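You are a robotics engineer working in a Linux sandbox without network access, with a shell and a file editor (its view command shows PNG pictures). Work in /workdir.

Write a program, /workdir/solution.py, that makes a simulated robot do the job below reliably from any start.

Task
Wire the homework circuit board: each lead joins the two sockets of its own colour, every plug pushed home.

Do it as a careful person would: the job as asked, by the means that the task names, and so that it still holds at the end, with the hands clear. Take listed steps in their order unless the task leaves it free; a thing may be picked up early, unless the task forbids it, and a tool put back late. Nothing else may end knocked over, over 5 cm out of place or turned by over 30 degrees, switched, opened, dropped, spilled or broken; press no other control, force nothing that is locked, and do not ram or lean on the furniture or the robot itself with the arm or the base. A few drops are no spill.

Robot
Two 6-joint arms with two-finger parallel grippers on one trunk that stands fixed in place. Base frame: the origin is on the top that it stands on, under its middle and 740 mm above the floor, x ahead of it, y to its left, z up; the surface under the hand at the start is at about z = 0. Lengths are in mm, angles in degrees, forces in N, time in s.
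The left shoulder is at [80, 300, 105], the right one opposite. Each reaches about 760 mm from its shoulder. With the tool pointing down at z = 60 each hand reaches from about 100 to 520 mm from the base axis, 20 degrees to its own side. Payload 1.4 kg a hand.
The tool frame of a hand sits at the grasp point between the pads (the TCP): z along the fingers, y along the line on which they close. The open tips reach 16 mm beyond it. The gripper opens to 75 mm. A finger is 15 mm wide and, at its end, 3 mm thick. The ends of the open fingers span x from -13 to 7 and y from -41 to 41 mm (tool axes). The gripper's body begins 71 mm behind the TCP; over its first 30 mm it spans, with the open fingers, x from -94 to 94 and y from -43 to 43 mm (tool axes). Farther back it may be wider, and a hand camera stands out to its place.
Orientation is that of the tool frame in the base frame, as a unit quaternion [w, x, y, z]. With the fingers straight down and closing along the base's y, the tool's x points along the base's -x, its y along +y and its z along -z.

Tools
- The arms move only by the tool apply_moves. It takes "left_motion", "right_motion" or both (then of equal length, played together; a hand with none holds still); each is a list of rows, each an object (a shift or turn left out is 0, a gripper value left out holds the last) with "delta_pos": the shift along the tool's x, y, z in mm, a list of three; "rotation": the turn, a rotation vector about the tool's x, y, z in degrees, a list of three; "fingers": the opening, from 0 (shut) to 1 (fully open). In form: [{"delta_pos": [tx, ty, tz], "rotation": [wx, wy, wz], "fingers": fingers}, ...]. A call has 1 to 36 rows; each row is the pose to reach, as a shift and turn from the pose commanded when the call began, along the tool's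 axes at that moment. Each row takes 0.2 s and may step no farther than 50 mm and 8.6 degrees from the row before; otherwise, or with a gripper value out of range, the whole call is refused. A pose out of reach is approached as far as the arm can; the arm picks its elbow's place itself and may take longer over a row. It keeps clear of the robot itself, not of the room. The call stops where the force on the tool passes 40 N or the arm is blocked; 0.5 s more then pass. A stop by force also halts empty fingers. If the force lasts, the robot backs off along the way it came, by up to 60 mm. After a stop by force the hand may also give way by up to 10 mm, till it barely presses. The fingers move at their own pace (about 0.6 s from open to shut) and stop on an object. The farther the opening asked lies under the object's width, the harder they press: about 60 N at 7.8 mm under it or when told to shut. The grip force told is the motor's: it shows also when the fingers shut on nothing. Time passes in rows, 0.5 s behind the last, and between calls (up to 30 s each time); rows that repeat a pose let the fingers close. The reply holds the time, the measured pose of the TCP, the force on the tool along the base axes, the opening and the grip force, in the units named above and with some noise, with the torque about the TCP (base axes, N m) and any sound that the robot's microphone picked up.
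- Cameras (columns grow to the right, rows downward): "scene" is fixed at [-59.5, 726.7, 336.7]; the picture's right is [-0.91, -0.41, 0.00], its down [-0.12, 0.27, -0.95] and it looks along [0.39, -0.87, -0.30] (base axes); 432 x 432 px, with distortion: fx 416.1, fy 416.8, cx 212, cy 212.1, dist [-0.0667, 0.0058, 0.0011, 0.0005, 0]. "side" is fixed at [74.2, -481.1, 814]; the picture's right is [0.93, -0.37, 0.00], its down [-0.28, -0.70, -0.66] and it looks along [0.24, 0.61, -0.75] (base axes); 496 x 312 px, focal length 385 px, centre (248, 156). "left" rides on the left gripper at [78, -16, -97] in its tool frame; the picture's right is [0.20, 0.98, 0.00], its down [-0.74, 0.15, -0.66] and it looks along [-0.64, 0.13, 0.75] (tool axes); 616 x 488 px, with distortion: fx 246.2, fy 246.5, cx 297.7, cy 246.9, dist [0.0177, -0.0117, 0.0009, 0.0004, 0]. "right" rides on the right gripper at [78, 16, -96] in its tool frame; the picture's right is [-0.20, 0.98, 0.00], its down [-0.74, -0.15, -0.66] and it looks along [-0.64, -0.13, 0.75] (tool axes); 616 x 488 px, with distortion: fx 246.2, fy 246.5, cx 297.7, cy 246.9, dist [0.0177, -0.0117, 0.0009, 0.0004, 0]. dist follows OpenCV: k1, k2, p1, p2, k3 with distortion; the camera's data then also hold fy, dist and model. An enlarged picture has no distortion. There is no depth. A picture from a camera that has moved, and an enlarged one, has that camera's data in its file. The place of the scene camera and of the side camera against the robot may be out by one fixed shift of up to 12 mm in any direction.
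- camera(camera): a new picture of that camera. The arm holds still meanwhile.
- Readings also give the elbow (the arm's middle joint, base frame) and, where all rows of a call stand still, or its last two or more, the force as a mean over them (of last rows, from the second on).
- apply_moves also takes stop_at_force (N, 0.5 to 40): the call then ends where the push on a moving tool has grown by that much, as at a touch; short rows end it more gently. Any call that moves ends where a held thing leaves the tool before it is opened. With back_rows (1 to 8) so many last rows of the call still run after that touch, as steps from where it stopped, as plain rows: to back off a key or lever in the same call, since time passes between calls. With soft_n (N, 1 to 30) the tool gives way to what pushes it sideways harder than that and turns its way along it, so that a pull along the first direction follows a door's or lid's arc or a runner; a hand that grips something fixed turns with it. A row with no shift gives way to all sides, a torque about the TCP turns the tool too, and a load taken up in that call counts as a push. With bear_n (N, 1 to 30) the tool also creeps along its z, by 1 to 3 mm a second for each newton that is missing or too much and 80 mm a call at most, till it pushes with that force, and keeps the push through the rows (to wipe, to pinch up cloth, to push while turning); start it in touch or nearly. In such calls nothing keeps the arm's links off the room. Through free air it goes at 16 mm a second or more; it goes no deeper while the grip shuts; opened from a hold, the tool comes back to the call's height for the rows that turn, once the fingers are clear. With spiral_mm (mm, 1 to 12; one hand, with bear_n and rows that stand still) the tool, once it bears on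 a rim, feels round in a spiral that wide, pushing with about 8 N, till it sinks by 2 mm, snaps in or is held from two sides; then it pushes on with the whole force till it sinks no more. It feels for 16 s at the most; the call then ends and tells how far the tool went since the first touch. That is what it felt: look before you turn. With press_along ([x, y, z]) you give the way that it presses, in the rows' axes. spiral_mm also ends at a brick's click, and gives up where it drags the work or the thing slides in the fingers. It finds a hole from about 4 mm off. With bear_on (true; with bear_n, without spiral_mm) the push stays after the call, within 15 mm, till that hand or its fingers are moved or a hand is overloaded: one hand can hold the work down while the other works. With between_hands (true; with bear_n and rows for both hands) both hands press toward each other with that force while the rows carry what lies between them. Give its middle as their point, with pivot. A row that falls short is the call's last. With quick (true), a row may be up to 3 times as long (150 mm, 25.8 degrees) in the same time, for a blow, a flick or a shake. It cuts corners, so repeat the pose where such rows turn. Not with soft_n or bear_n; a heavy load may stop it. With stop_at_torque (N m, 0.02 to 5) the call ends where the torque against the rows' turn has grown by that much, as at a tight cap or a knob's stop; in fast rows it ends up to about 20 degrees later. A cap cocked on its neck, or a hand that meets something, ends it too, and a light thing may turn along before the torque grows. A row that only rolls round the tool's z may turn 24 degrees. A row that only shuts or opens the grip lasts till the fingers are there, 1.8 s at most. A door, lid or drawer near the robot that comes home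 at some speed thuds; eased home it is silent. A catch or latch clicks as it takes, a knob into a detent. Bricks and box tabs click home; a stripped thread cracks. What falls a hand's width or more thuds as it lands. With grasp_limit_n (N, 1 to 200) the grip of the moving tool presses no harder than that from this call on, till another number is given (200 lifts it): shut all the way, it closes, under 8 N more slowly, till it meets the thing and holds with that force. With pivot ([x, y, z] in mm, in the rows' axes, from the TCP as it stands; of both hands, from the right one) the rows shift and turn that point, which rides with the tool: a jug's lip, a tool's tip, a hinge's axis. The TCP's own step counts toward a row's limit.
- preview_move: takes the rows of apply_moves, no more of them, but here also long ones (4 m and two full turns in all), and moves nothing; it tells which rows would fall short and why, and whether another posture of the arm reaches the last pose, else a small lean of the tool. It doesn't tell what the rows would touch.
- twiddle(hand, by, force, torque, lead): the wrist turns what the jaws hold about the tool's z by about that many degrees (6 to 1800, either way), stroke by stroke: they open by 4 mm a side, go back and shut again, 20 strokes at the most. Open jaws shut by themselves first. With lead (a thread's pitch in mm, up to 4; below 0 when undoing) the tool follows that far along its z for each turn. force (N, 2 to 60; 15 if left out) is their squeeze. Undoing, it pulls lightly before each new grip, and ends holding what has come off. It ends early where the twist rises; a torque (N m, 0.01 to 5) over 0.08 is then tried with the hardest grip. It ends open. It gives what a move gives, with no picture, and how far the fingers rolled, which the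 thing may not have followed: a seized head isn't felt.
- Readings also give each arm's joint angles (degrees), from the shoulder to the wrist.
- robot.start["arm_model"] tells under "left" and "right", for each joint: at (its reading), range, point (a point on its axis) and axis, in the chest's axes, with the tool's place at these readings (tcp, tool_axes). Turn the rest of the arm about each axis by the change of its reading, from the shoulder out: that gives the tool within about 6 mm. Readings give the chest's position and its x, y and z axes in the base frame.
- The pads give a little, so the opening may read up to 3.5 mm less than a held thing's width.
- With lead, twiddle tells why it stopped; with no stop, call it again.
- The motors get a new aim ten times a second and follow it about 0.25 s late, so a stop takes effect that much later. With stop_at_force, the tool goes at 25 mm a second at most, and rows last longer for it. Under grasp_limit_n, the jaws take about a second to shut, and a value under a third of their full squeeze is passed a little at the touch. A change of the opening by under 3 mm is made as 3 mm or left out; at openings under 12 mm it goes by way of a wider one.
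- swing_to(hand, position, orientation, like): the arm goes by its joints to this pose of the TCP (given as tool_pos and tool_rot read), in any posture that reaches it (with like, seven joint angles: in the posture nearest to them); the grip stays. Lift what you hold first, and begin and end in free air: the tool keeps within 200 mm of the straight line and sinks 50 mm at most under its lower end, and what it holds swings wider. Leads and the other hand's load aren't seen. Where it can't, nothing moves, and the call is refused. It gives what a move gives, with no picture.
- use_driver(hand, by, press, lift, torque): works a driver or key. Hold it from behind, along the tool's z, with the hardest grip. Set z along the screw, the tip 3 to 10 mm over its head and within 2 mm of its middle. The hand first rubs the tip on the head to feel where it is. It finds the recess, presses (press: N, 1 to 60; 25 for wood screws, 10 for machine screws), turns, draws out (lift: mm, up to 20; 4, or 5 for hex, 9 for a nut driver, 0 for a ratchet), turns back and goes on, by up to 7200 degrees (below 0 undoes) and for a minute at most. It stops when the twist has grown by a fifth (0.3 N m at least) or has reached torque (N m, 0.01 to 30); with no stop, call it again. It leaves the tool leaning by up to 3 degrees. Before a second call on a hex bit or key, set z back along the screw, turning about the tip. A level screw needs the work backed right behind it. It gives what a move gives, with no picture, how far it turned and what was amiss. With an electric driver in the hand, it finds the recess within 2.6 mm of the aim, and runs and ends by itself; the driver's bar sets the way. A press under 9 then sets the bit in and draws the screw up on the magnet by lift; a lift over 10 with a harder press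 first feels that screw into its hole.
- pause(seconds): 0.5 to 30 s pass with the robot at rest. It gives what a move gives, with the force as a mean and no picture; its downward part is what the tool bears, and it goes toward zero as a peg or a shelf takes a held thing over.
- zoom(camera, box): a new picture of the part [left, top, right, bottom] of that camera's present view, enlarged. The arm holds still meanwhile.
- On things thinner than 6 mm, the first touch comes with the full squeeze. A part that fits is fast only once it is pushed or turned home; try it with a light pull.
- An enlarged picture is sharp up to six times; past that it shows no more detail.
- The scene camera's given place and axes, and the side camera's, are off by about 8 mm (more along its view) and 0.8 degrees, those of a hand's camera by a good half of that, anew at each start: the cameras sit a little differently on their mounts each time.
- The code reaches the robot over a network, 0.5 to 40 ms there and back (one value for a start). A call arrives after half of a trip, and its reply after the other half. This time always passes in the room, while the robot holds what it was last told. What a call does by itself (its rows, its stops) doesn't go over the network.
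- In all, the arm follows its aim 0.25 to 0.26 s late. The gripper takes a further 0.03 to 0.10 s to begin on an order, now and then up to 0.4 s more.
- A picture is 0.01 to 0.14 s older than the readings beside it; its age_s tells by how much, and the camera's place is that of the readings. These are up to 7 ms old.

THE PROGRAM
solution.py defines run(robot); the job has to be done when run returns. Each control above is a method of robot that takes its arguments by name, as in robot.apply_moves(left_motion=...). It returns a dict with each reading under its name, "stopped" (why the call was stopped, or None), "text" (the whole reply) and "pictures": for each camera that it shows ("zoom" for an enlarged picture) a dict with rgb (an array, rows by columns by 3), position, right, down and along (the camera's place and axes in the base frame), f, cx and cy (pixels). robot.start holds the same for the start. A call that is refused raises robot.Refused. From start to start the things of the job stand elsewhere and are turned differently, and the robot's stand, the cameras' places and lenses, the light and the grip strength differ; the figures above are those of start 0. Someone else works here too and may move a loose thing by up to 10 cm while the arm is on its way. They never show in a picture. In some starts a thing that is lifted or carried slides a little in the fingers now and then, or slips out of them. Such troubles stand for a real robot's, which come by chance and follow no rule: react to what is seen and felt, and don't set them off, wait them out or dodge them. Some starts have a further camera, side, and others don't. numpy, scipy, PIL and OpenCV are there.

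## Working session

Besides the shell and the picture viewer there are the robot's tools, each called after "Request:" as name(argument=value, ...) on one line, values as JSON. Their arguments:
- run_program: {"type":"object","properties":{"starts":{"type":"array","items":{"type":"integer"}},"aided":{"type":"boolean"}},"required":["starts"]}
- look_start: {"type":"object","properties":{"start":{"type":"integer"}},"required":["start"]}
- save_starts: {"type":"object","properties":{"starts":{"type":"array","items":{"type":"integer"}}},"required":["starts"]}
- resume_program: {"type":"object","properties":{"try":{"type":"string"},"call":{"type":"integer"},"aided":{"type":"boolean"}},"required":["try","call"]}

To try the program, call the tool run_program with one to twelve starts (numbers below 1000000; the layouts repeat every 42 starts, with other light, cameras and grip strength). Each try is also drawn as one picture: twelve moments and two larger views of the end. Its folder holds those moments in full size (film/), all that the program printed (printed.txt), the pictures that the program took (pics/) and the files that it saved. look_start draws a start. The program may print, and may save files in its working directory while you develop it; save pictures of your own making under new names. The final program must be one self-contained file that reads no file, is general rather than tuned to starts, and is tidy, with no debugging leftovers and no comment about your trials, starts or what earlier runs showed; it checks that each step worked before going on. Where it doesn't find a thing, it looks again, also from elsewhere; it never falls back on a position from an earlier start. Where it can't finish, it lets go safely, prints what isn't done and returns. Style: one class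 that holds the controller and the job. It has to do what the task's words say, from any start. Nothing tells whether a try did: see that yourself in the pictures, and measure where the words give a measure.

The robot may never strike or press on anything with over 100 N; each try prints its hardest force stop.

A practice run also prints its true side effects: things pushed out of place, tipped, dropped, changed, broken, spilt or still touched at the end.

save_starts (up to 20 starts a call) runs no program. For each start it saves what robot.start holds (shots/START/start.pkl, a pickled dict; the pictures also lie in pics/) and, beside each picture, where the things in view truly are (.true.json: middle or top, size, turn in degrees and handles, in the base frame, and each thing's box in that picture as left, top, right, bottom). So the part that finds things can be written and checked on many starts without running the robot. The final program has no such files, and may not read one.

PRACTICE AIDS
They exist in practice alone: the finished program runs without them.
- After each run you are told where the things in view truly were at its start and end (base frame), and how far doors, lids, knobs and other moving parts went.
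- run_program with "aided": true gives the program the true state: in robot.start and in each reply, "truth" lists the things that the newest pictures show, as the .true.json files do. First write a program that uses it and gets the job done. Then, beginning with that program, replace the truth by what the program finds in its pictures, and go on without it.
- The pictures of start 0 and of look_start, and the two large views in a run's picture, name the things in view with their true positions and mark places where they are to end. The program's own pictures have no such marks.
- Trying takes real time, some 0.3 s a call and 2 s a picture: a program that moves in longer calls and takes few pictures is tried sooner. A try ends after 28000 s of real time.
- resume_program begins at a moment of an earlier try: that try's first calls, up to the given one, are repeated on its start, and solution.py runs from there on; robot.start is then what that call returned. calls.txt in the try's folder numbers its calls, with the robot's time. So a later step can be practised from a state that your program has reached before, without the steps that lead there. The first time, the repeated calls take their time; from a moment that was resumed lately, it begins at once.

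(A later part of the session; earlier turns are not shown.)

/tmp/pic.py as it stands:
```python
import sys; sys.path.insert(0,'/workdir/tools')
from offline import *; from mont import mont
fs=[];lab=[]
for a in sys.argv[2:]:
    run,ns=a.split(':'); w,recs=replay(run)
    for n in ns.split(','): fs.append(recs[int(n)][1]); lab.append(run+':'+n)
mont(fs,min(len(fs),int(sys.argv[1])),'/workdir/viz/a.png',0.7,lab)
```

Request:
run_program(starts=[51,52,53,54,55,56,57,58,59,60,61,86], aided=true)

```text
start 51: the program ran to its end; ended at 916 s after 607 calls; force stops 0; side effects: none; picture: runs/033_start51/film.png
truly, at the start (base frame, mm): yellow test lead middle [199.0, 162.0, 6.0]; yellow banana plug middle [203.0, 291.0, 6.0], turned -10.0 degrees; yellow banana plug middle [244.0, 283.0, 6.0], turned -11.0 degrees; blue test lead middle [297.0, 74.0, 5.0]; blue banana plug middle [270.0, 193.0, 6.0], turned 4.0 degrees; blue banana plug middle [301.0, 206.0, 6.0], turned 3.0 degrees; red test lead middle [355.0, -208.0, 5.0]; black test lead middle [322.0, 148.0, 3.0]; black banana plug middle [336.0, 267.0, 6.0], turned -16.0 degrees; black banana plug middle [375.0, 256.0, 6.0], turned -16.0 degrees; homework circuit board middle [461.0, 110.0, 62.0], turned -90.0 degrees; yellow fish t-shirt middle [476.0, 628.0, 32.0], its own corners (two of the hem, then the upper outer ends) [[458.0, 619.0, 21.0], [479.0, 613.0, 1.0], [495.0, 688.0, 1.0], [500.0, 523.0, 8.0]], the middle of its top edge [538.0, 624.0, 1.0], 19% lying open
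truly, at the end (base frame, mm): yellow test lead middle [284.0, 144.0, 28.0]; yellow banana plug middle [400.0, 253.0, 45.0], turned -89.0 degrees; yellow banana plug middle [401.0, 48.0, 45.0], turned -89.0 degrees; blue test lead middle [365.0, 76.0, 19.0]; blue banana plug middle [401.0, 7.0, 45.0], turned -89.0 degrees; blue banana plug middle [400.0, 212.0, 45.0], turned -90.0 degrees; red test lead middle [358.0, 121.0, 21.0]; red banana plug middle [401.0, 89.0, 45.0], turned 91.0 degrees; red banana plug middle [400.0, 171.0, 45.0], turned -89.0 degrees; black test lead middle [368.0, 35.0, 25.0]; black banana plug middle [400.0, 130.0, 45.0], turned -89.0 degrees; black banana plug middle [402.0, -34.0, 45.0], turned -89.0 degrees; yellow fish t-shirt middle [476.0, 628.0, 32.0], its own corners (two of the hem, then the upper outer ends) [[458.0, 619.0, 21.0], [479.0, 613.0, 1.0], [495.0, 688.0, 1.0], [500.0, 523.0, 8.0]], the middle of its top edge [538.0, 624.0, 1.0], 19% lying open; homework circuit board middle [461.0, 110.0, 62.0], turned -90.0 degrees
the blue plug cannot be pushed in as it is held
seated [0, 1, 2, 3, 4, 5, 6, 7] calls 607 real 1336 s

start 52: the program ran to its end; ended at 1236 s after 707 calls; force stops 1, the hardest at 45 N; side effects: circuit board was pushed out of place; picture: runs/033_start52/film.png
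truly, at the start (base frame, mm): yellow test lead middle [129.0, 57.0, 6.0]; yellow banana plug middle [100.0, 181.0, 6.0], turned 6.0 degrees; yellow banana plug middle [140.0, 186.0, 6.0], turned 6.0 degrees; blue test lead middle [187.0, 36.0, 5.0]; blue banana plug middle [171.0, 162.0, 6.0], turned 0.0 degrees; blue banana plug middle [213.0, 162.0, 6.0], turned 0.0 degrees; red test lead middle [290.0, -165.0, 4.0]; red banana plug middle [176.0, -189.0, 6.0], turned 94.0 degrees; red banana plug middle [174.0, -148.0, 6.0], turned 94.0 degrees; black test lead middle [252.0, 48.0, 4.0]; black banana plug middle [240.0, 167.0, 6.0], turned 0.0 degrees; black banana plug middle [281.0, 166.0, 6.0], turned 0.0 degrees; homework circuit board middle [383.0, 44.0, 62.0], turned -82.0 degrees; yellow fish t-shirt middle [376.0, 578.0, 32.0], its own corners (two of the hem, then the upper outer ends) [[358.0, 569.0, 21.0], [379.0, 563.0, 1.0], [395.0, 638.0, 1.0], [400.0, 473.0, 8.0]], the middle of its top edge [438.0, 574.0, 1.0], 19% lying open
truly, at the end (base frame, mm): yellow test lead middle [206.0, 11.0, 14.0]; yellow banana plug middle [266.0, -126.0, 6.0], turned -156.0 degrees; yellow banana plug middle [305.0, 119.0, 45.0], turned -70.0 degrees; blue test lead middle [193.0, 132.0, 31.0]; blue banana plug middle [251.0, 274.0, 45.0], turned -75.0 degrees; blue banana plug middle [318.0, 80.0, 45.0], turned -67.0 degrees; red test lead middle [220.0, 154.0, 31.0]; red banana plug middle [264.0, 235.0, 45.0], turned -70.0 degrees; red banana plug middle [291.0, 158.0, 45.0], turned 109.0 degrees; black test lead middle [230.0, 86.0, 14.0]; black banana plug middle [325.0, 40.0, 44.0], turned -74.0 degrees; black banana plug middle [277.0, 196.0, 45.0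], turned -68.0 degrees; yellow fish t-shirt middle [376.0, 578.0, 32.0], its own corners (two of the hem, then the upper outer ends) [[358.0, 569.0, 21.0], [379.0, 563.0, 1.0], [395.0, 638.0, 1.0], [400.0, 473.0, 8.0]], the middle of its top edge [438.0, 574.0, 1.0], 19% lying open; homework circuit board middle [341.0, 197.0, 62.0], turned -71.0 degrees
the black plug did not go into its socket
the right hand was stopped in row 5 (right hand): the held thing left the tool; the commanded pose is now the measured one
no hand can take a black plug where it lies
no loose black plug is to be seen
the yellow plug cannot be pushed in as it is held
no hand can reach a free yellow socket
the left hand was stopped in row 8 (left hand): the force on the tool passed its limit at 45 N (the readings are from after the stop); the commanded pose is now the measured one
no hand can reach a free yellow socket
no loose black plug is to be seen
no loose black plug is to be seen
no loose black plug is to be seen
no hand can reach a free yellow socket
no hand can reach a free yellow socket
no hand can reach a free yellow socket
seated [1, 2, 3, 4, 5, 6] calls 707 real 1734 s

start 53: the program ran to its end; ended at 1249 s after 781 calls; force stops 0; side effects: none; picture: runs/033_start53/film.png
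truly, at the start (base frame, mm): yellow test lead middle [234.0, 111.0, 5.0]; yellow banana plug middle [214.0, 238.0, 6.0], turned 2.0 degrees; yellow banana plug middle [255.0, 239.0, 6.0], turned 1.0 degrees; blue test lead middle [286.0, 29.0, 5.0]; blue banana plug middle [269.0, 156.0, 6.0], turned -1.0 degrees; blue banana plug middle [309.0, 155.0, 6.0], turned -1.0 degrees; red test lead middle [308.0, -183.0, 5.0]; red banana plug middle [210.0, -247.0, 6.0], turned 114.0 degrees; red banana plug middle [194.0, -210.0, 6.0], turned 114.0 degrees; black test lead middle [369.0, 36.0, 3.0]; black banana plug middle [346.0, 153.0, 6.0], turned 4.0 degrees; black banana plug middle [387.0, 156.0, 6.0], turned 4.0 degrees; homework circuit board middle [517.0, 69.0, 62.0], turned -90.0 degrees; yellow fish t-shirt middle [476.0, 578.0, 32.0], its own corners (two of the hem, then the upper outer ends) [[458.0, 569.0, 21.0], [479.0, 563.0, 1.0], [495.0, 638.0, 1.0], [500.0, 473.0, 8.0]], the middle of its top edge [538.0, 574.0, 1.0], 19% lying open
truly, at the end (base frame, mm): yellow test lead middle [344.0, 91.0, 35.0]; yellow banana plug middle [458.0, 211.0, 45.0], turned -89.0 degrees; yellow banana plug middle [459.0, 6.0, 45.0], turned -89.0 degrees; blue test lead middle [351.0, 51.0, 33.0]; blue banana plug middle [458.0, 170.0, 45.0], turned 90.0 degrees; blue banana plug middle [460.0, -35.0, 45.0], turned 89.0 degrees; red test lead middle [351.0, 71.0, 23.0]; red banana plug middle [459.0, 47.0, 45.0], turned 91.0 degrees; red banana plug middle [458.0, 129.0, 45.0], turned -89.0 degrees; black test lead middle [348.0, 11.0, 23.0]; black banana plug middle [459.0, 88.0, 45.0], turned -89.0 degrees; black banana plug middle [460.0, -76.0, 45.0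], turned -89.0 degrees; yellow fish t-shirt middle [476.0, 578.0, 32.0], its own corners (two of the hem, then the upper outer ends) [[458.0, 569.0, 21.0], [479.0, 563.0, 1.0], [495.0, 638.0, 1.0], [500.0, 473.0, 8.0]], the middle of its top edge [538.0, 574.0, 1.0], 19% lying open; homework circuit board middle [519.0, 68.0, 62.0], turned -90.0 degrees
the blue plug did not go into its socket
the blue plug did not go into its socket
seated [0, 1, 2, 3, 4, 5, 6, 7] calls 781 real 2094 s

start 54: the program ran to its end; ended at 868 s after 545 calls; force stops 0; side effects: none; picture: runs/033_start54/film.png
truly, at the start (base frame, mm): yellow test lead middle [151.0, 85.0, 6.0]; yellow banana plug middle [149.0, 212.0, 6.0], turned -5.0 degrees; yellow banana plug middle [188.0, 208.0, 6.0], turned -6.0 degrees; blue test lead middle [235.0, 160.0, 5.0]; blue banana plug middle [212.0, 285.0, 6.0], turned 3.0 degrees; blue banana plug middle [252.0, 287.0, 6.0], turned 3.0 degrees; red test lead middle [295.0, -202.0, 5.0]; red banana plug middle [178.0, -194.0, 6.0], turned 77.0 degrees; red banana plug middle [187.0, -155.0, 6.0], turned 77.0 degrees; black test lead middle [303.0, 129.0, 3.0]; black banana plug middle [288.0, 247.0, 6.0], turned 0.0 degrees; black banana plug middle [330.0, 247.0, 6.0], turned 0.0 degrees; homework circuit board middle [453.0, 160.0, 62.0], turned -80.0 degrees; yellow fish t-shirt middle [426.0, 628.0, 32.0], its own corners (two of the hem, then the upper outer ends) [[408.0, 619.0, 21.0], [429.0, 613.0, 1.0], [445.0, 688.0, 1.0], [450.0, 523.0, 8.0]], the middle of its top edge [488.0, 624.0, 1.0], 19% lying open
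truly, at the end (base frame, mm): yellow test lead middle [273.0, 159.0, 29.0]; yellow banana plug middle [367.0, 290.0, 45.0], turned -80.0 degrees; yellow banana plug middle [405.0, 89.0, 45.0], turned -80.0 degrees; blue test lead middle [297.0, 127.0, 30.0]; blue banana plug middle [412.0, 48.0, 45.0], turned -79.0 degrees; blue banana plug middle [374.0, 250.0, 45.0], turned -75.0 degrees; red test lead middle [317.0, 134.0, 24.0]; red banana plug middle [383.0, 210.0, 45.0], turned -80.0 degrees; red banana plug middle [397.0, 129.0, 45.0], turned 100.0 degrees; black test lead middle [295.0, 75.0, 21.0]; black banana plug middle [390.0, 169.0, 45.0], turned -79.0 degrees; black banana plug middle [419.0, 8.0, 45.0], turned -79.0 degrees; yellow fish t-shirt middle [426.0, 628.0, 32.0], its own corners (two of the hem, then the upper outer ends) [[408.0, 619.0, 21.0], [429.0, 613.0, 1.0], [445.0, 688.0, 1.0], [450.0, 523.0, 8.0]], the middle of its top edge [488.0, 624.0, 1.0], 19% lying open; homework circuit board middle [453.0, 160.0, 62.0], turned -80.0 degrees
seated [0, 1, 2, 3, 4, 5, 6, 7] calls 545 real 1229 s

start 55: the program ran to its end; ended at 950 s after 610 calls; force stops 0; side effects: none; picture: runs/033_start55/film.png
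truly, at the start (base frame, mm): yellow test lead middle [172.0, 84.0, 5.0]; yellow banana plug middle [151.0, 210.0, 6.0], turned -1.0 degrees; yellow banana plug middle [185.0, 213.0, 6.0], turned 0.0 degrees; blue test lead middle [207.0, 167.0, 3.0]; blue banana plug middle [221.0, 295.0, 6.0], turned -17.0 degrees; blue banana plug middle [260.0, 283.0, 6.0], turned -17.0 degrees; red test lead middle [267.0, -224.0, 5.0]; red banana plug middle [157.0, -185.0, 6.0], turned 61.0 degrees; red banana plug middle [176.0, -150.0, 6.0], turned 61.0 degrees; black test lead middle [310.0, 146.0, 3.0]; black banana plug middle [304.0, 266.0, 6.0], turned -5.0 degrees; black banana plug middle [345.0, 262.0, 6.0], turned -4.0 degrees; homework circuit board middle [470.0, 130.0, 62.0], turned -74.0 degrees; yellow fish t-shirt middle [426.0, 628.0, 32.0], its own corners (two of the hem, then the upper outer ends) [[408.0, 619.0, 21.0], [429.0, 613.0, 1.0], [445.0, 688.0, 1.0], [450.0, 523.0, 8.0]], the middle of its top edge [488.0, 624.0, 1.0], 19% lying open; notions tray middle [200.0, -190.0, -200.0], turned 0.0 degrees
truly, at the end (base frame, mm): yellow test lead middle [298.0, 101.0, 26.0]; yellow banana plug middle [373.0, 252.0, 45.0], turned -73.0 degrees; yellow banana plug middle [429.0, 55.0, 45.0], turned -72.0 degrees; blue test lead middle [315.0, 80.0, 34.0]; blue banana plug middle [439.0, 15.0, 45.0], turned 104.0 degrees; blue banana plug middle [383.0, 212.0, 45.0], turned -72.0 degrees; red test lead middle [316.0, 87.0, 37.0]; red banana plug middle [418.0, 94.0, 45.0], turned -74.0 degrees; red banana plug middle [395.0, 173.0, 45.0], turned -74.0 degrees; black test lead middle [334.0, 36.0, 30.0]; black banana plug middle [451.0, -24.0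, 45.0], turned -74.0 degrees; black banana plug middle [406.0, 133.0, 45.0], turned -74.0 degrees; yellow fish t-shirt middle [426.0, 628.0, 32.0], its own corners (two of the hem, then the upper outer ends) [[408.0, 619.0, 21.0], [429.0, 613.0, 1.0], [445.0, 688.0, 1.0], [450.0, 523.0, 8.0]], the middle of its top edge [488.0, 624.0, 1.0], 19% lying open; homework circuit board middle [470.0, 130.0, 62.0], turned -74.0 degrees; notions tray middle [200.0, -190.0, -200.0], turned 0.0 degrees
the right hand was stopped in row 4 (right hand): the held thing left the tool; the commanded pose is now the measured one
seated [0, 1, 2, 3, 4, 5, 6, 7] calls 610 real 1309 s

start 56: the program ran to its end; ended at 880 s after 545 calls; force stops 0; side effects: none; picture: runs/033_start56/film.png
truly, at the start (base frame, mm): yellow test lead middle [174.0, 117.0, 6.0]; yellow banana plug middle [148.0, 242.0, 6.0], turned 5.0 degrees; yellow banana plug middle [188.0, 245.0, 6.0], turned 5.0 degrees; blue test lead middle [237.0, 101.0, 6.0]; blue banana plug middle [221.0, 227.0, 6.0], turned 0.0 degrees; blue banana plug middle [262.0, 226.0, 6.0], turned 0.0 degrees; red test lead middle [335.0, -71.0, 5.0]; red banana plug middle [236.0, -133.0, 6.0], turned 113.0 degrees; red banana plug middle [220.0, -96.0, 6.0], turned 113.0 degrees; black test lead middle [323.0, 131.0, 3.0]; black banana plug middle [294.0, 247.0, 6.0], turned 7.0 degrees; black banana plug middle [336.0, 252.0, 6.0], turned 7.0 degrees; homework circuit board middle [452.0, 140.0, 62.0], turned -78.0 degrees; yellow fish t-shirt middle [426.0, 628.0, 32.0], its own corners (two of the hem, then the upper outer ends) [[408.0, 619.0, 21.0], [429.0, 613.0, 1.0], [445.0, 688.0, 1.0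], [450.0, 523.0, 8.0]], the middle of its top edge [488.0, 624.0, 1.0], 19% lying open
truly, at the end (base frame, mm): yellow test lead middle [280.0, 142.0, 39.0]; yellow banana plug middle [378.0, 274.0, 45.0], turned -81.0 degrees; yellow banana plug middle [410.0, 72.0, 45.0], turned -81.0 degrees; blue test lead middle [290.0, 117.0, 29.0]; blue banana plug middle [415.0, 31.0, 45.0], turned -80.0 degrees; blue banana plug middle [385.0, 234.0, 45.0], turned 99.0 degrees; red test lead middle [315.0, 110.0, 34.0]; red banana plug middle [404.0, 112.0, 45.0], turned -81.0 degrees; red banana plug middle [391.0, 193.0, 45.0], turned -82.0 degrees; black test lead middle [307.0, 62.0, 32.0]; black banana plug middle [422.0, -10.0, 45.0], turned -81.0 degrees; black banana plug middle [398.0, 153.0, 45.0], turned -82.0 degrees; yellow fish t-shirt middle [426.0, 628.0, 32.0], its own corners (two of the hem, then the upper outer ends) [[408.0, 619.0, 21.0], [429.0, 613.0, 1.0], [445.0, 688.0, 1.0], [450.0, 523.0, 8.0]], the middle of its top edge [488.0, 624.0, 1.0], 19% lying open; homework circuit board middle [460.0, 141.0, 62.0], turned -81.0 degrees
seated [0, 1, 2, 3, 4, 5, 6, 7] calls 545 real 1312 s

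start 57: the program ran to its end; ended at 848 s after 543 calls; force stops 0; side effects: none; picture: runs/033_start57/film.png
truly, at the start (base frame, mm): yellow test lead middle [226.0, 85.0, 4.0]; yellow banana plug middle [205.0, 212.0, 6.0], turned 0.0 degrees; yellow banana plug middle [246.0, 212.0, 6.0], turned 0.0 degrees; blue test lead middle [237.0, 155.0, 7.0]; blue banana plug middle [256.0, 282.0, 6.0], turned -20.0 degrees; blue banana plug middle [294.0, 269.0, 6.0], turned -19.0 degrees; red test lead middle [337.0, -140.0, 5.0]; red banana plug middle [231.0, -190.0, 6.0], turned 106.0 degrees; red banana plug middle [220.0, -152.0, 6.0], turned 106.0 degrees; black test lead middle [360.0, 113.0, 3.0]; black banana plug middle [349.0, 232.0, 6.0], turned -3.0 degrees; black banana plug middle [391.0, 230.0, 6.0], turned -3.0 degrees; homework circuit board middle [492.0, 161.0, 62.0], turned -94.0 degrees; yellow fish t-shirt middle [476.0, 628.0, 32.0], its own corners (two of the hem, then the upper outer ends) [[458.0, 619.0, 21.0], [479.0, 613.0, 1.0], [495.0, 688.0, 1.0], [500.0, 523.0, 8.0]], the middle of its top edge [538.0, 624.0, 1.0], 19% lying open
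truly, at the end (base frame, mm): yellow test lead middle [340.0, 211.0, 33.0]; yellow banana plug middle [432.0, 107.0, 45.0], turned -95.0 degrees; yellow banana plug middle [454.0, 311.0, 45.0], turned 82.0 degrees; blue test lead middle [344.0, 173.0, 29.0]; blue banana plug middle [428.0, 66.0, 45.0], turned -96.0 degrees; blue banana plug middle [450.0, 270.0, 45.0], turned -96.0 degrees; red test lead middle [338.0, 199.0, 23.0]; red banana plug middle [437.0, 148.0, 45.0], turned -96.0 degrees; red banana plug middle [444.0, 229.0, 45.0], turned 83.0 degrees; black test lead middle [340.0, 116.0, 27.0]; black banana plug middle [423.0, 25.0, 45.0], turned -96.0 degrees; black banana plug middle [441.0, 188.0, 45.0], turned -96.0 degrees; yellow fish t-shirt middle [476.0, 628.0, 32.0], its own corners (two of the hem, then the upper outer ends) [[458.0, 619.0, 21.0], [479.0, 613.0, 1.0], [495.0, 688.0, 1.0], [500.0, 523.0, 8.0]], the middle of its top edge [538.0, 624.0, 1.0], 19% lying open; homework circuit board middle [499.0, 161.0, 62.0], turned -96.0 degrees
the right hand was stopped in row 6 (right hand): the held thing left the tool; the commanded pose is now the measured one
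seated [0, 1, 2, 3, 4, 5, 6, 7] calls 543 real 1226 s

start 58: the program ran to its end; ended at 846 s after 527 calls; force stops 0; side effects: none; picture: runs/033_start58/film.png
truly, at the start (base frame, mm): yellow test lead middle [182.0, 92.0, 5.0]; yellow banana plug middle [153.0, 220.0, 6.0], turned 0.0 degrees; yellow banana plug middle [194.0, 219.0, 6.0], turned 0.0 degrees; blue test lead middle [238.0, 168.0, 7.0]; blue banana plug middle [256.0, 294.0, 6.0], turned -17.0 degrees; blue banana plug middle [294.0, 282.0, 6.0], turned -17.0 degrees; red test lead middle [269.0, -161.0, 5.0]; red banana plug middle [166.0, -217.0, 6.0], turned 109.0 degrees; red banana plug middle [153.0, -179.0, 6.0], turned 109.0 degrees; black test lead middle [291.0, 83.0, 3.0]; black banana plug middle [299.0, 201.0, 6.0], turned -8.0 degrees; black banana plug middle [339.0, 195.0, 6.0], turned -8.0 degrees; homework circuit board middle [449.0, 92.0, 62.0], turned -81.0 degrees; yellow fish t-shirt middle [426.0, 628.0, 32.0], its own corners (two of the hem, then the upper outer ends) [[408.0, 619.0, 21.0], [429.0, 613.0, 1.0], [445.0, 688.0, 1.0], [450.0, 523.0, 8.0]], the middle of its top edge [488.0, 624.0, 1.0], 19% lying open
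truly, at the end (base frame, mm): yellow test lead middle [270.0, 93.0, 27.0]; yellow banana plug middle [366.0, 223.0, 45.0], turned -81.0 degrees; yellow banana plug middle [400.0, 21.0, 45.0], turned -80.0 degrees; blue test lead middle [318.0, 49.0, 32.0]; blue banana plug middle [374.0, 183.0, 45.0], turned -80.0 degrees; blue banana plug middle [407.0, -19.0, 45.0], turned -81.0 degrees; red test lead middle [286.0, 83.0, 18.0]; red banana plug middle [394.0, 62.0, 45.0], turned 100.0 degrees; red banana plug middle [380.0, 143.0, 45.0], turned -81.0 degrees; black test lead middle [290.0, 5.0, 22.0]; black banana plug middle [386.0, 102.0, 45.0], turned -80.0 degrees; black banana plug middle [414.0, -60.0, 45.0], turned -80.0 degrees; yellow fish t-shirt middle [426.0, 628.0, 32.0], its own corners (two of the hem, then the upper outer ends) [[408.0, 619.0, 21.0], [429.0, 613.0, 1.0], [445.0, 688.0, 1.0], [450.0, 523.0, 8.0]], the middle of its top edge [488.0, 624.0, 1.0], 19% lying open; homework circuit board middle [450.0, 92.0, 62.0], turned -81.0 degrees
seated [0, 1, 2, 3, 4, 5, 6, 7] calls 527 real 1183 s

start 59: the program ran to its end; ended at 1658 s after 1007 calls; force stops 0; side effects: none; picture: runs/033_start59/film.png
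truly, at the start (base frame, mm): yellow test lead middle [256.0, 170.0, 3.0]; yellow banana plug middle [160.0, 258.0, 6.0], turned 38.0 degrees; yellow banana plug middle [191.0, 283.0, 6.0], turned 38.0 degrees; blue test lead middle [244.0, 25.0, 5.0]; blue banana plug middle [218.0, 167.0, 7.0], turned 8.0 degrees; blue banana plug middle [276.0, 130.0, 6.0], turned 5.0 degrees; red test lead middle [260.0, -165.0, 5.0]; red banana plug middle [143.0, -180.0, 6.0], turned 88.0 degrees; red banana plug middle [145.0, -139.0, 6.0], turned 88.0 degrees; black test lead middle [278.0, 162.0, 5.0]; black banana plug middle [288.0, 282.0, 6.0], turned -14.0 degrees; black banana plug middle [327.0, 272.0, 6.0], turned -13.0 degrees; homework circuit board middle [449.0, 105.0, 62.0], turned -77.0 degrees; yellow fish t-shirt middle [426.0, 628.0, 32.0], its own corners (two of the hem, then the upper outer ends) [[408.0, 619.0, 21.0], [429.0, 613.0, 1.0], [445.0, 688.0, 1.0], [450.0, 523.0, 8.0]], the middle of its top edge [488.0, 624.0, 1.0], 19% lying open
truly, at the end (base frame, mm): yellow test lead middle [299.0, 40.0, 20.0]; yellow banana plug middle [351.0, 201.0, 45.0], turned -70.0 degrees; yellow banana plug middle [420.0, 7.0, 45.0], turned 111.0 degrees; blue test lead middle [333.0, 14.0, 27.0]; blue banana plug middle [432.0, -31.0, 45.0], turned -70.0 degrees; blue banana plug middle [365.0, 162.0, 45.0], turned -70.0 degrees; red test lead middle [314.0, 120.0, 35.0]; red banana plug middle [406.0, 46.0, 45.0], turned -71.0 degrees; red banana plug middle [379.0, 123.0, 45.0], turned -70.0 degrees; black test lead middle [370.0, -28.0, 24.0]; black banana plug middle [392.0, 85.0, 45.0], turned -70.0 degrees; black banana plug middle [447.0, -70.0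, 45.0], turned 109.0 degrees; yellow fish t-shirt middle [426.0, 628.0, 32.0], its own corners (two of the hem, then the upper outer ends) [[408.0, 619.0, 21.0], [429.0, 613.0, 1.0], [445.0, 688.0, 1.0], [450.0, 523.0, 8.0]], the middle of its top edge [488.0, 624.0, 1.0], 19% lying open; homework circuit board middle [456.0, 85.0, 62.0], turned -71.0 degrees
the right hand was stopped in row 4 (right hand): the arm was blocked; the commanded pose is now the measured one
the black plug did not go into its socket
the black plug did not go into its socket
the fingers did not close on the blue plug alone
the fingers did not close on the yellow plug alone
the fingers did not close on the yellow plug alone
the fingers did not close on the yellow plug alone
the black plug cannot be pushed in as it is held
the right hand was stopped in row 5 (right hand): the held thing left the tool; the commanded pose is now the measured one
seated [0, 1, 2, 3, 4, 5, 6, 7] calls 1007 real 2946 s

start 60: the program ran to its end; ended at 828 s after 543 calls; force stops 0; side effects: none; picture: runs/033_start60/film.png
truly, at the start (base frame, mm): yellow test lead middle [148.0, 101.0, 6.0]; yellow banana plug middle [148.0, 229.0, 6.0], turned -7.0 degrees; yellow banana plug middle [188.0, 224.0, 6.0], turned -7.0 degrees; blue test lead middle [237.0, 86.0, 4.0]; blue banana plug middle [221.0, 212.0, 6.0], turned 0.0 degrees; blue banana plug middle [262.0, 212.0, 6.0], turned 0.0 degrees; red test lead middle [258.0, -218.0, 5.0]; red banana plug middle [144.0, -192.0, 6.0], turned 68.0 degrees; red banana plug middle [159.0, -154.0, 6.0], turned 68.0 degrees; black test lead middle [303.0, 94.0, 4.0]; black banana plug middle [290.0, 212.0, 6.0], turned 0.0 degrees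; black banana plug middle [331.0, 212.0, 6.0], turned 0.0 degrees; homework circuit board middle [460.0, 151.0, 62.0], turned -75.0 degrees; yellow fish t-shirt middle [426.0, 628.0, 32.0], its own corners (two of the hem, then the upper outer ends) [[408.0, 619.0, 21.0], [429.0, 613.0, 1.0], [445.0, 688.0, 1.0], [450.0, 523.0, 8.0]], the middle of its top edge [488.0, 624.0, 1.0], 19% lying open
truly, at the end (base frame, mm): yellow test lead middle [282.0, 133.0, 30.0]; yellow banana plug middle [364.0, 274.0, 45.0], turned -75.0 degrees; yellow banana plug middle [417.0, 76.0, 45.0], turned -75.0 degrees; blue test lead middle [296.0, 109.0, 29.0]; blue banana plug middle [428.0, 37.0, 45.0], turned -75.0 degrees; blue banana plug middle [375.0, 235.0, 45.0], turned 105.0 degrees; red test lead middle [325.0, 107.0, 33.0]; red banana plug middle [407.0, 116.0, 45.0], turned -75.0 degrees; red banana plug middle [386.0, 195.0, 45.0], turned -75.0 degrees; black test lead middle [310.0, 48.0, 22.0]; black banana plug middle [396.0, 155.0, 45.0], turned -74.0 degrees; black banana plug middle [438.0, -3.0, 45.0], turned -74.0 degrees; yellow fish t-shirt middle [426.0, 628.0, 32.0], its own corners (two of the hem, then the upper outer ends) [[408.0, 619.0, 21.0], [429.0, 613.0, 1.0], [445.0, 688.0, 1.0], [450.0, 523.0, 8.0]], the middle of its top edge [488.0, 624.0, 1.0], 19% lying open; homework circuit board middle [460.0, 151.0, 62.0], turned -75.0 degrees
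seated [0, 1, 2, 3, 4, 5, 6, 7] calls 543 real 1140 s

start 61: the program ran to its end; ended at 816 s after 528 calls; force stops 0; side effects: none; picture: runs/033_start61/film.png
truly, at the start (base frame, mm): yellow test lead middle [168.0, 85.0, 6.0]; yellow banana plug middle [153.0, 212.0, 6.0], turned 0.0 degrees; yellow banana plug middle [193.0, 212.0, 6.0], turned 0.0 degrees; blue test lead middle [237.0, 86.0, 5.0]; blue banana plug middle [221.0, 212.0, 6.0], turned 0.0 degrees; blue banana plug middle [261.0, 212.0, 6.0], turned 0.0 degrees; red test lead middle [316.0, -184.0, 5.0]; red banana plug middle [204.0, -219.0, 6.0], turned 98.0 degrees; red banana plug middle [199.0, -180.0, 6.0], turned 98.0 degrees; black test lead middle [308.0, 107.0, 3.0]; black banana plug middle [291.0, 225.0, 6.0], turned 1.0 degrees; black banana plug middle [332.0, 226.0, 6.0], turned 2.0 degrees; homework circuit board middle [460.0, 158.0, 62.0], turned -79.0 degrees; yellow fish t-shirt middle [426.0, 628.0, 32.0], its own corners (two of the hem, then the upper outer ends) [[408.0, 619.0, 21.0], [429.0, 613.0, 1.0], [445.0, 688.0, 1.0], [450.0, 523.0, 8.0]], the middle of its top edge [488.0, 624.0, 1.0], 19% lying open
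truly, at the end (base frame, mm): yellow test lead middle [281.0, 161.0, 29.0]; yellow banana plug middle [373.0, 287.0, 45.0], turned -78.0 degrees; yellow banana plug middle [414.0, 86.0, 45.0], turned -79.0 degrees; blue test lead middle [296.0, 127.0, 30.0]; blue banana plug middle [422.0, 46.0, 45.0], turned -78.0 degrees; blue banana plug middle [382.0, 247.0, 45.0], turned 101.0 degrees; red test lead middle [318.0, 118.0, 25.0]; red banana plug middle [406.0, 127.0, 45.0], turned -79.0 degrees; red banana plug middle [390.0, 207.0, 45.0], turned -78.0 degrees; black test lead middle [304.0, 65.0, 24.0]; black banana plug middle [398.0, 167.0, 45.0], turned -78.0 degrees; black banana plug middle [430.0, 6.0, 45.0], turned -78.0 degrees; yellow fish t-shirt middle [426.0, 628.0, 32.0], its own corners (two of the hem, then the upper outer ends) [[408.0, 619.0, 21.0], [429.0, 613.0, 1.0], [445.0, 688.0, 1.0], [450.0, 523.0, 8.0]], the middle of its top edge [488.0, 624.0, 1.0], 19% lying open; homework circuit board middle [461.0, 158.0, 62.0], turned -79.0 degrees
seated [0, 1, 2, 3, 4, 5, 6, 7] calls 528 real 1166 s

start 86: the program ran to its end; ended at 895 s after 581 calls; force stops 0; side effects: none; picture: runs/033_start86/film.png
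truly, at the start (base frame, mm): yellow test lead middle [167.0, 85.0, 6.0]; yellow banana plug middle [153.0, 212.0, 6.0], turned 0.0 degrees; yellow banana plug middle [193.0, 212.0, 6.0], turned 0.0 degrees; blue test lead middle [237.0, 86.0, 4.0]; blue banana plug middle [221.0, 212.0, 6.0], turned 0.0 degrees; blue banana plug middle [263.0, 212.0, 6.0], turned 0.0 degrees; red test lead middle [252.0, -237.0, 5.0]; red banana plug middle [139.0, -207.0, 6.0], turned 66.0 degrees; red banana plug middle [155.0, -170.0, 6.0], turned 66.0 degrees; black test lead middle [286.0, 155.0, 7.0]; black banana plug middle [303.0, 273.0, 6.0], turned -15.0 degrees; black banana plug middle [342.0, 262.0, 6.0], turned -15.0 degrees; homework circuit board middle [448.0, 159.0, 62.0], turned -84.0 degrees; yellow fish t-shirt middle [426.0, 628.0, 32.0], its own corners (two of the hem, then the upper outer ends) [[408.0, 619.0, 21.0], [429.0, 613.0, 1.0], [445.0, 688.0, 1.0], [450.0, 523.0, 8.0]], the middle of its top edge [488.0, 624.0, 1.0], 19% lying open
truly, at the end (base frame, mm): yellow test lead middle [268.0, 176.0, 33.0]; yellow banana plug middle [374.0, 296.0, 45.0], turned -85.0 degrees; yellow banana plug middle [394.0, 92.0, 45.0], turned -84.0 degrees; blue test lead middle [276.0, 138.0, 24.0]; blue banana plug middle [378.0, 255.0, 45.0], turned 95.0 degrees; blue banana plug middle [398.0, 51.0, 45.0], turned 95.0 degrees; red test lead middle [279.0, 148.0, 24.0]; red banana plug middle [390.0, 133.0, 45.0], turned 96.0 degrees; red banana plug middle [382.0, 215.0, 45.0], turned -84.0 degrees; black test lead middle [301.0, 80.0, 24.0]; black banana plug middle [402.0, 11.0, 45.0], turned -84.0 degrees; black banana plug middle [386.0, 174.0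, 45.0], turned -83.0 degrees; yellow fish t-shirt middle [426.0, 628.0, 32.0], its own corners (two of the hem, then the upper outer ends) [[408.0, 619.0, 21.0], [429.0, 613.0, 1.0], [445.0, 688.0, 1.0], [450.0, 523.0, 8.0]], the middle of its top edge [488.0, 624.0, 1.0], 19% lying open; homework circuit board middle [448.0, 159.0, 62.0], turned -84.0 degrees
the blue plug cannot be pushed in as it is held
seated [0, 1, 2, 3, 4, 5, 6, 7] calls 581 real 1317 s
```

```bash
cd /workdir && grep -n "TROUBLE\|CHECK\|PLAN\|reply\|push " runs/033_start52/trace.txt | grep -v "heard': 'snap" | cut -c1-190
```

```text
10:[46 68s] PLAN black [283. 163.] left flip 180.0 skew 0.0 roll 20.0 tilt 2.0 ahead 3.0 open 19.0 cost 3.0 land (array([219., 223.,  16.]), 102)
22:[67 99s] PLAN black [221. 218.] right flip 0.0 skew 0.0 roll 0.0 tilt 35.0 ahead 11.2 open 25.0 cost 0.0 land None
31:[83 129s]   push 3 roll 0.0 holder [ 20. 154.  36.] hd -90 tilt 36 force 32 cost 2.8
46:[114 179s] CHECK 3 gap -0.5 fit 232 rim 20 true gap -0.1 board [333.5  37. ] 8.0
50:[117 182s] PLAN black [227. 175.] right flip 0.0 skew 0.0 roll 0.0 tilt 35.0 ahead 8.2 open 25.0 cost 1.5 land None
60:[137 216s]   push 7 roll 15.0 holder [20. -8. 36.] hd 0 tilt 52 force 32 cost 2.5
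95:[187 310s] TROUBLE the black plug did not go into its socket
96:[193 323s]     reply stopped in row 5 (right hand): the held thing left the tool; the commanded pose is now the measured one {}
101:[199 328s] TROUBLE no hand can take a black plug where it lies
115:[230 398s] TROUBLE no loose black plug is to be seen
126:[241 404s] PLAN red [ 179. -147.] right flip 180.0 skew 0.0 roll 0.0 tilt 2.0 ahead 3.0 open 25.0 cost 1.8 land (array([149., -98.,  16.]), 251)
138:[262 432s] PLAN red [ 157. -202.] left flip 0.0 skew 0.0 roll 0.0 tilt 35.0 ahead 11.2 open 25.0 cost 0.2 land None
147:[279 463s]   push 2 roll -15.0 holder [ 36. -79.  36.] hd 0 tilt 20 force 32 cost 1.7
164:[311 516s] CHECK 2 gap -0.2 fit 216 rim 19 true gap -0.3 board [345.1  34.6] 12.0
169:[316 524s] PLAN red [113. -97.] left flip 0.0 skew 0.0 roll 0.0 tilt 35.0 ahead 11.2 open 25.0 cost 1.6 land None
178:[333 554s]   push 4 roll -15.0 holder [  16. -123.   36.] hd 75 tilt 60 force 32 cost 2.5
195:[365 610s] CHECK 4 gap -0.5 fit 233 rim 20 true gap -0.3 board [345.1  34.6] 12.0
200:[369 613s] PLAN blue [209. 151.] right flip 0.0 skew 0.0 roll 0.0 tilt 35.0 ahead 11.2 open 25.0 cost 0.0 land None
209:[385 646s]   push 6 roll 30.0 holder [20. -8. 36.] hd 0 tilt 52 force 32 cost 2.5
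225:[417 699s] CHECK 6 gap -0.8 fit 199 rim 20 true gap -0.3 board [345.1  34.6] 12.0
230:[422 706s] PLAN blue [173. 157.] right flip 0.0 skew 0.0 roll 0.0 tilt 35.0 ahead 11.2 open 25.0 cost 0.0 land None
239:[438 732s]   push 1 roll 30.0 holder [ 20. 154.  36.] hd -90 tilt 52 force 32 cost 3.0
254:[469 783s] CHECK 1 gap -0.5 fit 176 rim 20 true gap 0.2 board [345.1  34.6] 12.0
260:[474 786s] PLAN yellow [142. 181.] right flip 0.0 skew 0.0 roll 0.0 tilt 35.0 ahead 11.2 open 25.0 cost 0.2 land None
269:[490 816s]   push 5 roll 0.0 holder [20. 88. 36.] hd 0 tilt 52 force 32 cost 2.8
285:[521 866s] CHECK 5 gap -0.8 fit 208 rim 19 true gap -0.8 board [345.1  34.6] 12.0
291:[527 874s] PLAN yellow [103. 176.] right flip 0.0 skew 0.0 roll 0.0 tilt 35.0 ahead 11.2 open 25.0 cost 4.6 land (array([209.,  84.,  17.]), -20)
302:[551 916s] PLAN yellow [225.  76.] right flip 0.0 skew 0.0 roll 0.0 tilt 35.0 ahead 11.2 open 25.0 cost 3.7 land (array([244., -23.,  17.]), -12)
313:[574 950s] PLAN yellow [266.  -9.] left flip 0.0 skew 0.0 roll 0.0 tilt 35.0 ahead 11.2 open 25.0 cost 0.4 land None
321:[591 974s] TROUBLE the yellow plug cannot be pushed in as it is held
326:[605 1002s] TROUBLE no hand can reach a free yellow socket
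327:[607 1009s]     reply stopped in row 8 (left hand): the force on the tool passed its limit at 45 N (the readings are from after the stop); the commanded pose is now the measured one {'le
331:[611 1016s] TROUBLE no hand can reach a free yellow socket
343:[639 1084s] TROUBLE no loose black plug is to be seen
355:[667 1153s] TROUBLE no loose black plug is to be seen
367:[698 1222s] TROUBLE no loose black plug is to be seen
371:[701 1227s] TROUBLE no hand can reach a free yellow socket
375:[704 1231s] TROUBLE no hand can reach a free yellow socket
379:[707 1235s] TROUBLE no hand can reach a free yellow socket
```

View /workdir/runs/033_start52/film.png

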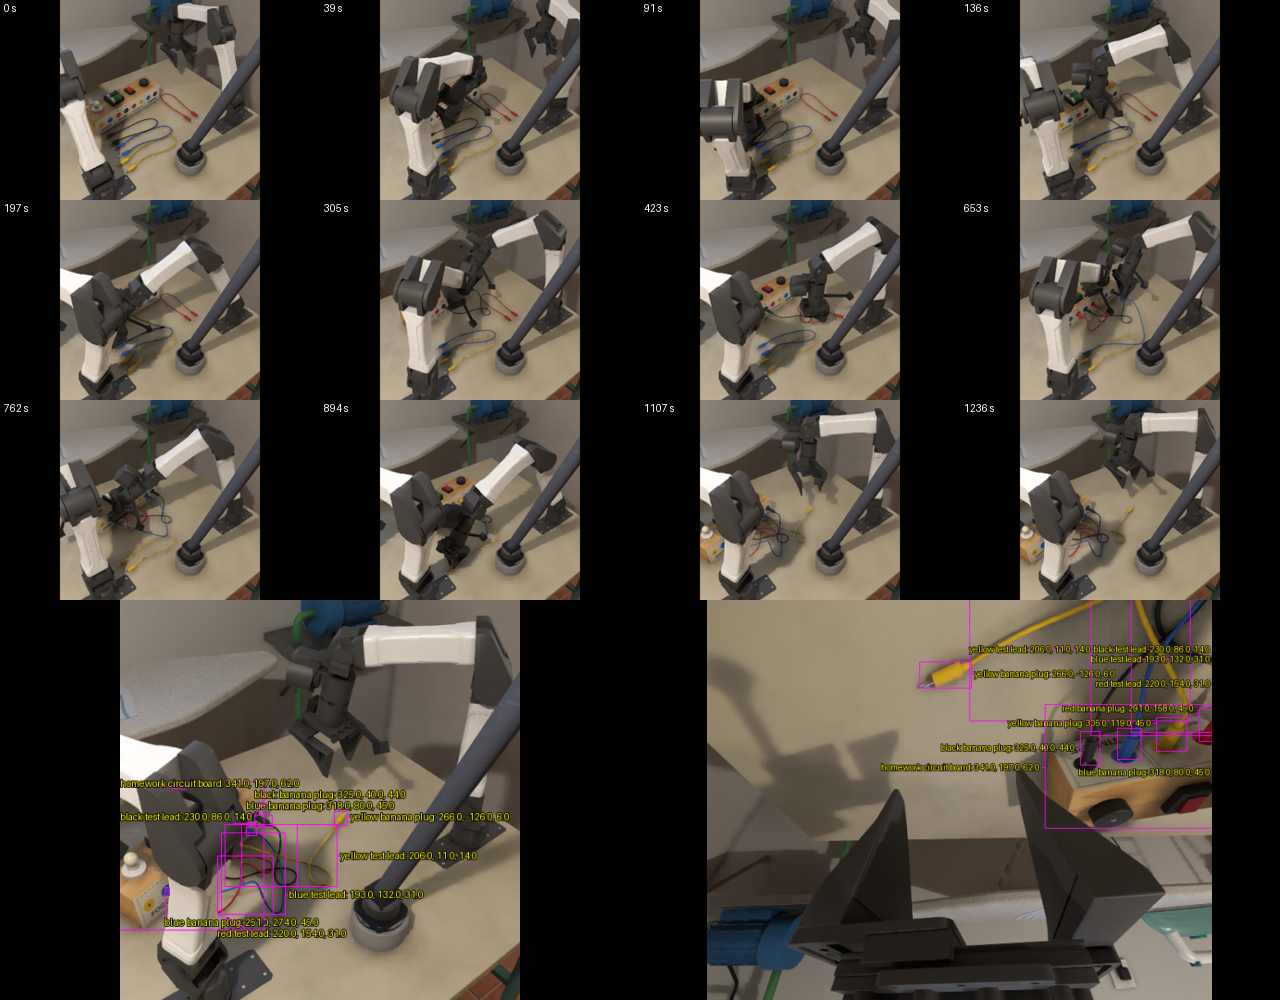

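```bash
cd /workdir && sed -n '56,101p;313,331p' runs/033_start52/trace.txt | cut -c1-200; python3 /tmp/pic.py 3 033_start52:591,604,605,610
```

```text
[133 210s]   picked w 11.0 26.3 held [-0.5  0.  13.8]
[134 210s]   held change along 0.9 up -0.4 side 0.3 pitch 0.5 tip 0.9 looks 1
[136 216s]   held change along 2.0 up -1.7 side -0.3 pitch 13.5 tip 5.5 looks 1
[137 216s]   socket moved [-1.5  0.7 -1.7] vs filtered [ 0.3  0.2 -1.7] lean [ 0.1 -0.4]
[137 216s]   push 7 roll 15.0 holder [20. -8. 36.] hd 0 tilt 52 force 32 cost 2.5
[139 220s]   socket moved [ 0.4  0.3 -1.4] vs filtered [ 0.4  0.2 -1.4] lean [ 0.1 -0.4]
[143 224s]   touch left off [ 0.9 -2.   2.2] F [-0.2, 2.4, -0.4]
[146 229s]   holding [13.5 -9.8 26.5] F [-1.3, 3.9, 28.2] turn [ 0.7  1.9 -0.9] 
[148 231s]   held change along -0.4 up -3.5 side 0.0 pitch -14.1 tip 10.9 looks 2
[149 231s]   socket moved [ 0.3  1.2 -1.4] vs filtered [ 0.4  0.3 -1.4] lean [ 0.1 -0.5]
[151 233s]   held change along -0.0 up 0.0 side 0.0 pitch 0.0 tip 0.0 looks 3
[152 233s]   socket moved [ 1.6 -0.  -0.8] vs filtered [ 0.5  0.1 -0.8] lean [ 0.1 -0.4]
[154 236s]   socket moved [ 1.7 -1.2 -0.3] vs filtered [ 0.3 -0.  -0.3] lean [-0.  -0.2]
[154 236s]     tip touch [2.6 2.6 8.8] axis [0.1 0.8] F [-5. -2. -1.] lag 20
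[155 241s]     tip feel_ [0.1 1.5 2.1] axis [-0.2  1.2] F [-3. -1.  0.] lag 20
[156 246s]     tip feel_ [ 0.2 -0.4 -1.3] axis [-0.3  1.2] F [-4.  0. -0.] lag 20
[157 251s]     tip feel_ [ 0.3 -1.7 -0.1] axis [-0.6  1.1] F [-4. -1. -1.] lag 20
[158 256s]     tip feel_ [ 0.4 -0.9  0. ] axis [-0.5  1.1] F [-1.  2. -1.] lag 20
[159 261s]     tip feel_ [ 0.7  0.6 -0.6] axis [-0.6  1.2] F [-4. -0.  0.] lag 20
[162 263s]   held change along -0.0 up -0.0 side 0.0 pitch -0.0 tip 0.0 looks 4
[163 263s]   socket moved [-0.6  0.2 -0.4] vs filtered [ 0.1  0.1 -0.4] lean [ 0.1 -0.3]
[165 264s]   held change along 0.6 up -1.2 side 0.3 pitch 0.2 tip 1.3 looks 1
[166 264s]   socket moved [-0.1  0.1 -0.4] vs filtered [ 0.2  0.1 -0.4] lean [ 0.1 -0.3]
[168 267s]   socket moved [ 1.6 -0.4 -0.4] vs filtered [ 0.2  0.  -0.4] lean [-0.  -0.1]
[168 267s]     tip touch [ 3.7 -0.8 10.2] axis [-0.4  0.7] F [-4. -1. -1.] lag 19
[172 270s]   held change along -0.8 up 4.7 side 0.0 pitch 19.1 tip 14.9 looks 2
[173 270s]   socket moved [-0.2  0.5 -0.4] vs filtered [ 0.2  0.1 -0.4] lean [ 0.1 -0.4]
[175 274s]   socket moved [ 0.3 -0.1 -1.1] vs filtered [ 0.3  0.2 -1. ] lean [ 0.1 -0.1]
[175 274s]     tip touch [ 1.3  1.2 13.5] axis [ 0.2 -0.3] F [-6. -0. -2.] lag 24
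[176 279s]     tip feel_ [-0.   0.5  3. ] axis [ 0.2 -0.1] F [-4.  0.  0.] lag 24
[177 284s]     tip feel_ [4.2 0.2 0.8] axis [-0.2  0.7] F [-3. -1.  1.] lag 20
[178 289s]     tip push_ [ 5.4 -0.1  2.3] axis [-0.1 -2.1] F [-14.  -0.   2.] lag 77
[179 294s]     tip push_ [12.5 -1.5  4.5] axis [ 0.6 -0.9] F [-14.   1.   3.] lag 100
[180 298s]     tip push_ [24.9 -3.3  4.8] axis [0.1 1.8] F [-18.  -0.  -2.] lag 121
[181 302s]     tip push_ [76.1 -9.7 13. ] axis [-1.2 12. ] F [-14.  -2. -10.] lag 110
[184 306s]   held change along -0.0 up 0.0 side 0.0 pitch 0.0 tip 0.0 looks 3
[185 306s]   socket moved [61.3  5.7 -1.7] vs filtered [ 0.5  0.3 -1.6] lean [ 0.2 -0.3]
[185 306s]     tip push_ [11.1 -5.9  9.7] axis [-10.7  10.5] F [-6. -0. -3.] lag 0
[185 306s]    pushed False snap False at 21 N
[187 310s] TROUBLE the black plug did not go into its socket
[193 323s]     reply stopped in row 5 (right hand): the held thing left the tool; the commanded pose is now the measured one {}
[195 325s] STEP seated [3]
[197 328s] survey right [ 342. -126.  153.] black(372,-106,12|0.79)
[198 328s]   inspect black [ 344. -124.] -> None true [ 354.  -109.5   44. ] 7 tilt 93
[199 328s]   inspect black [ 372. -106.] -> [ 372.  -105.3    6.1] 11 score 0.79 sup 0.45 true [ 354.  -109.5   44. ] 7 tilt 93
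[199 328s] TROUBLE no hand can take a black plug where it lies
[574 950s] PLAN yellow [266.  -9.] left flip 0.0 skew 0.0 roll 0.0 tilt 35.0 ahead 11.2 open 25.0 cost 0.4 land None
[577 962s]   inspect yellow [266.  -9.] -> [273.6  -9.9   6.6] -7 score 1.05 sup 0.81 true [262.   -8.8  10. ] -3 tilt 101
[579 964s]   low look [268.6  -9.   11.2] -5 edge 0.56
[583 967s]   touch left off [ 2.3  0.8 -4. ] F [-0.7, 0.5, 0.3]
[587 970s]   touch left off [ 0.4 -1.5  0.2] F [0.9, -5.2, -0.2]
[589 972s]   shut 11.0 53.7
[590 974s]   picked w 11.0 54.4 held [-3.2  0.  13.8]
[591 974s]   held change along -5.9 up -1.1 side 0.4 pitch 1.4 tip 6.0 looks 1
[591 974s] TROUBLE the yellow plug cannot be pushed in as it is held
[595 982s]   touch left off [20.2 41.6  8.5] F [1.4, 21.4, 2.8]
[597 984s] STEP seated [1, 2, 3, 4, 5, 6]
[601 994s] survey right [ 248. -128.  151.] yellow(266,-123,-66|1.26)
[602 994s]   inspect yellow [ 266. -123.] -> [ 266.1 -122.4    6.1] -65 score 1.30 sup 1.00 true [ 264.4 -122.3    6. ] -66 tilt 90
[605 1002s] TROUBLE no hand can reach a free yellow socket
[607 1009s]     reply stopped in row 8 (left hand): the force on the tool passed its limit at 45 N (the readings are from after the stop); the commanded pose is now the measured one {'left hand out of
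[607 1009s] STEP seated [1, 2, 3, 4, 5, 6]
[610 1016s] survey right [ 265. -124.  150.] yellow(265,-122,-66|1.28)
[611 1016s]   inspect yellow [ 265. -122.] -> [ 265.2 -121.2    6.1] -66 score 1.30 sup 1.00 true [ 264.4 -122.3    6. ] -66 tilt 90
[611 1016s] TROUBLE no hand can reach a free yellow socketTraceback (most recent call last):
  File "/tmp/pic.py", line 6, in <module>
    for n in ns.split(','): fs.append(recs[int(n)][1]); lab.append(run+':'+n)
                                      ~~~~^^^^^^^^
KeyError: 604
```

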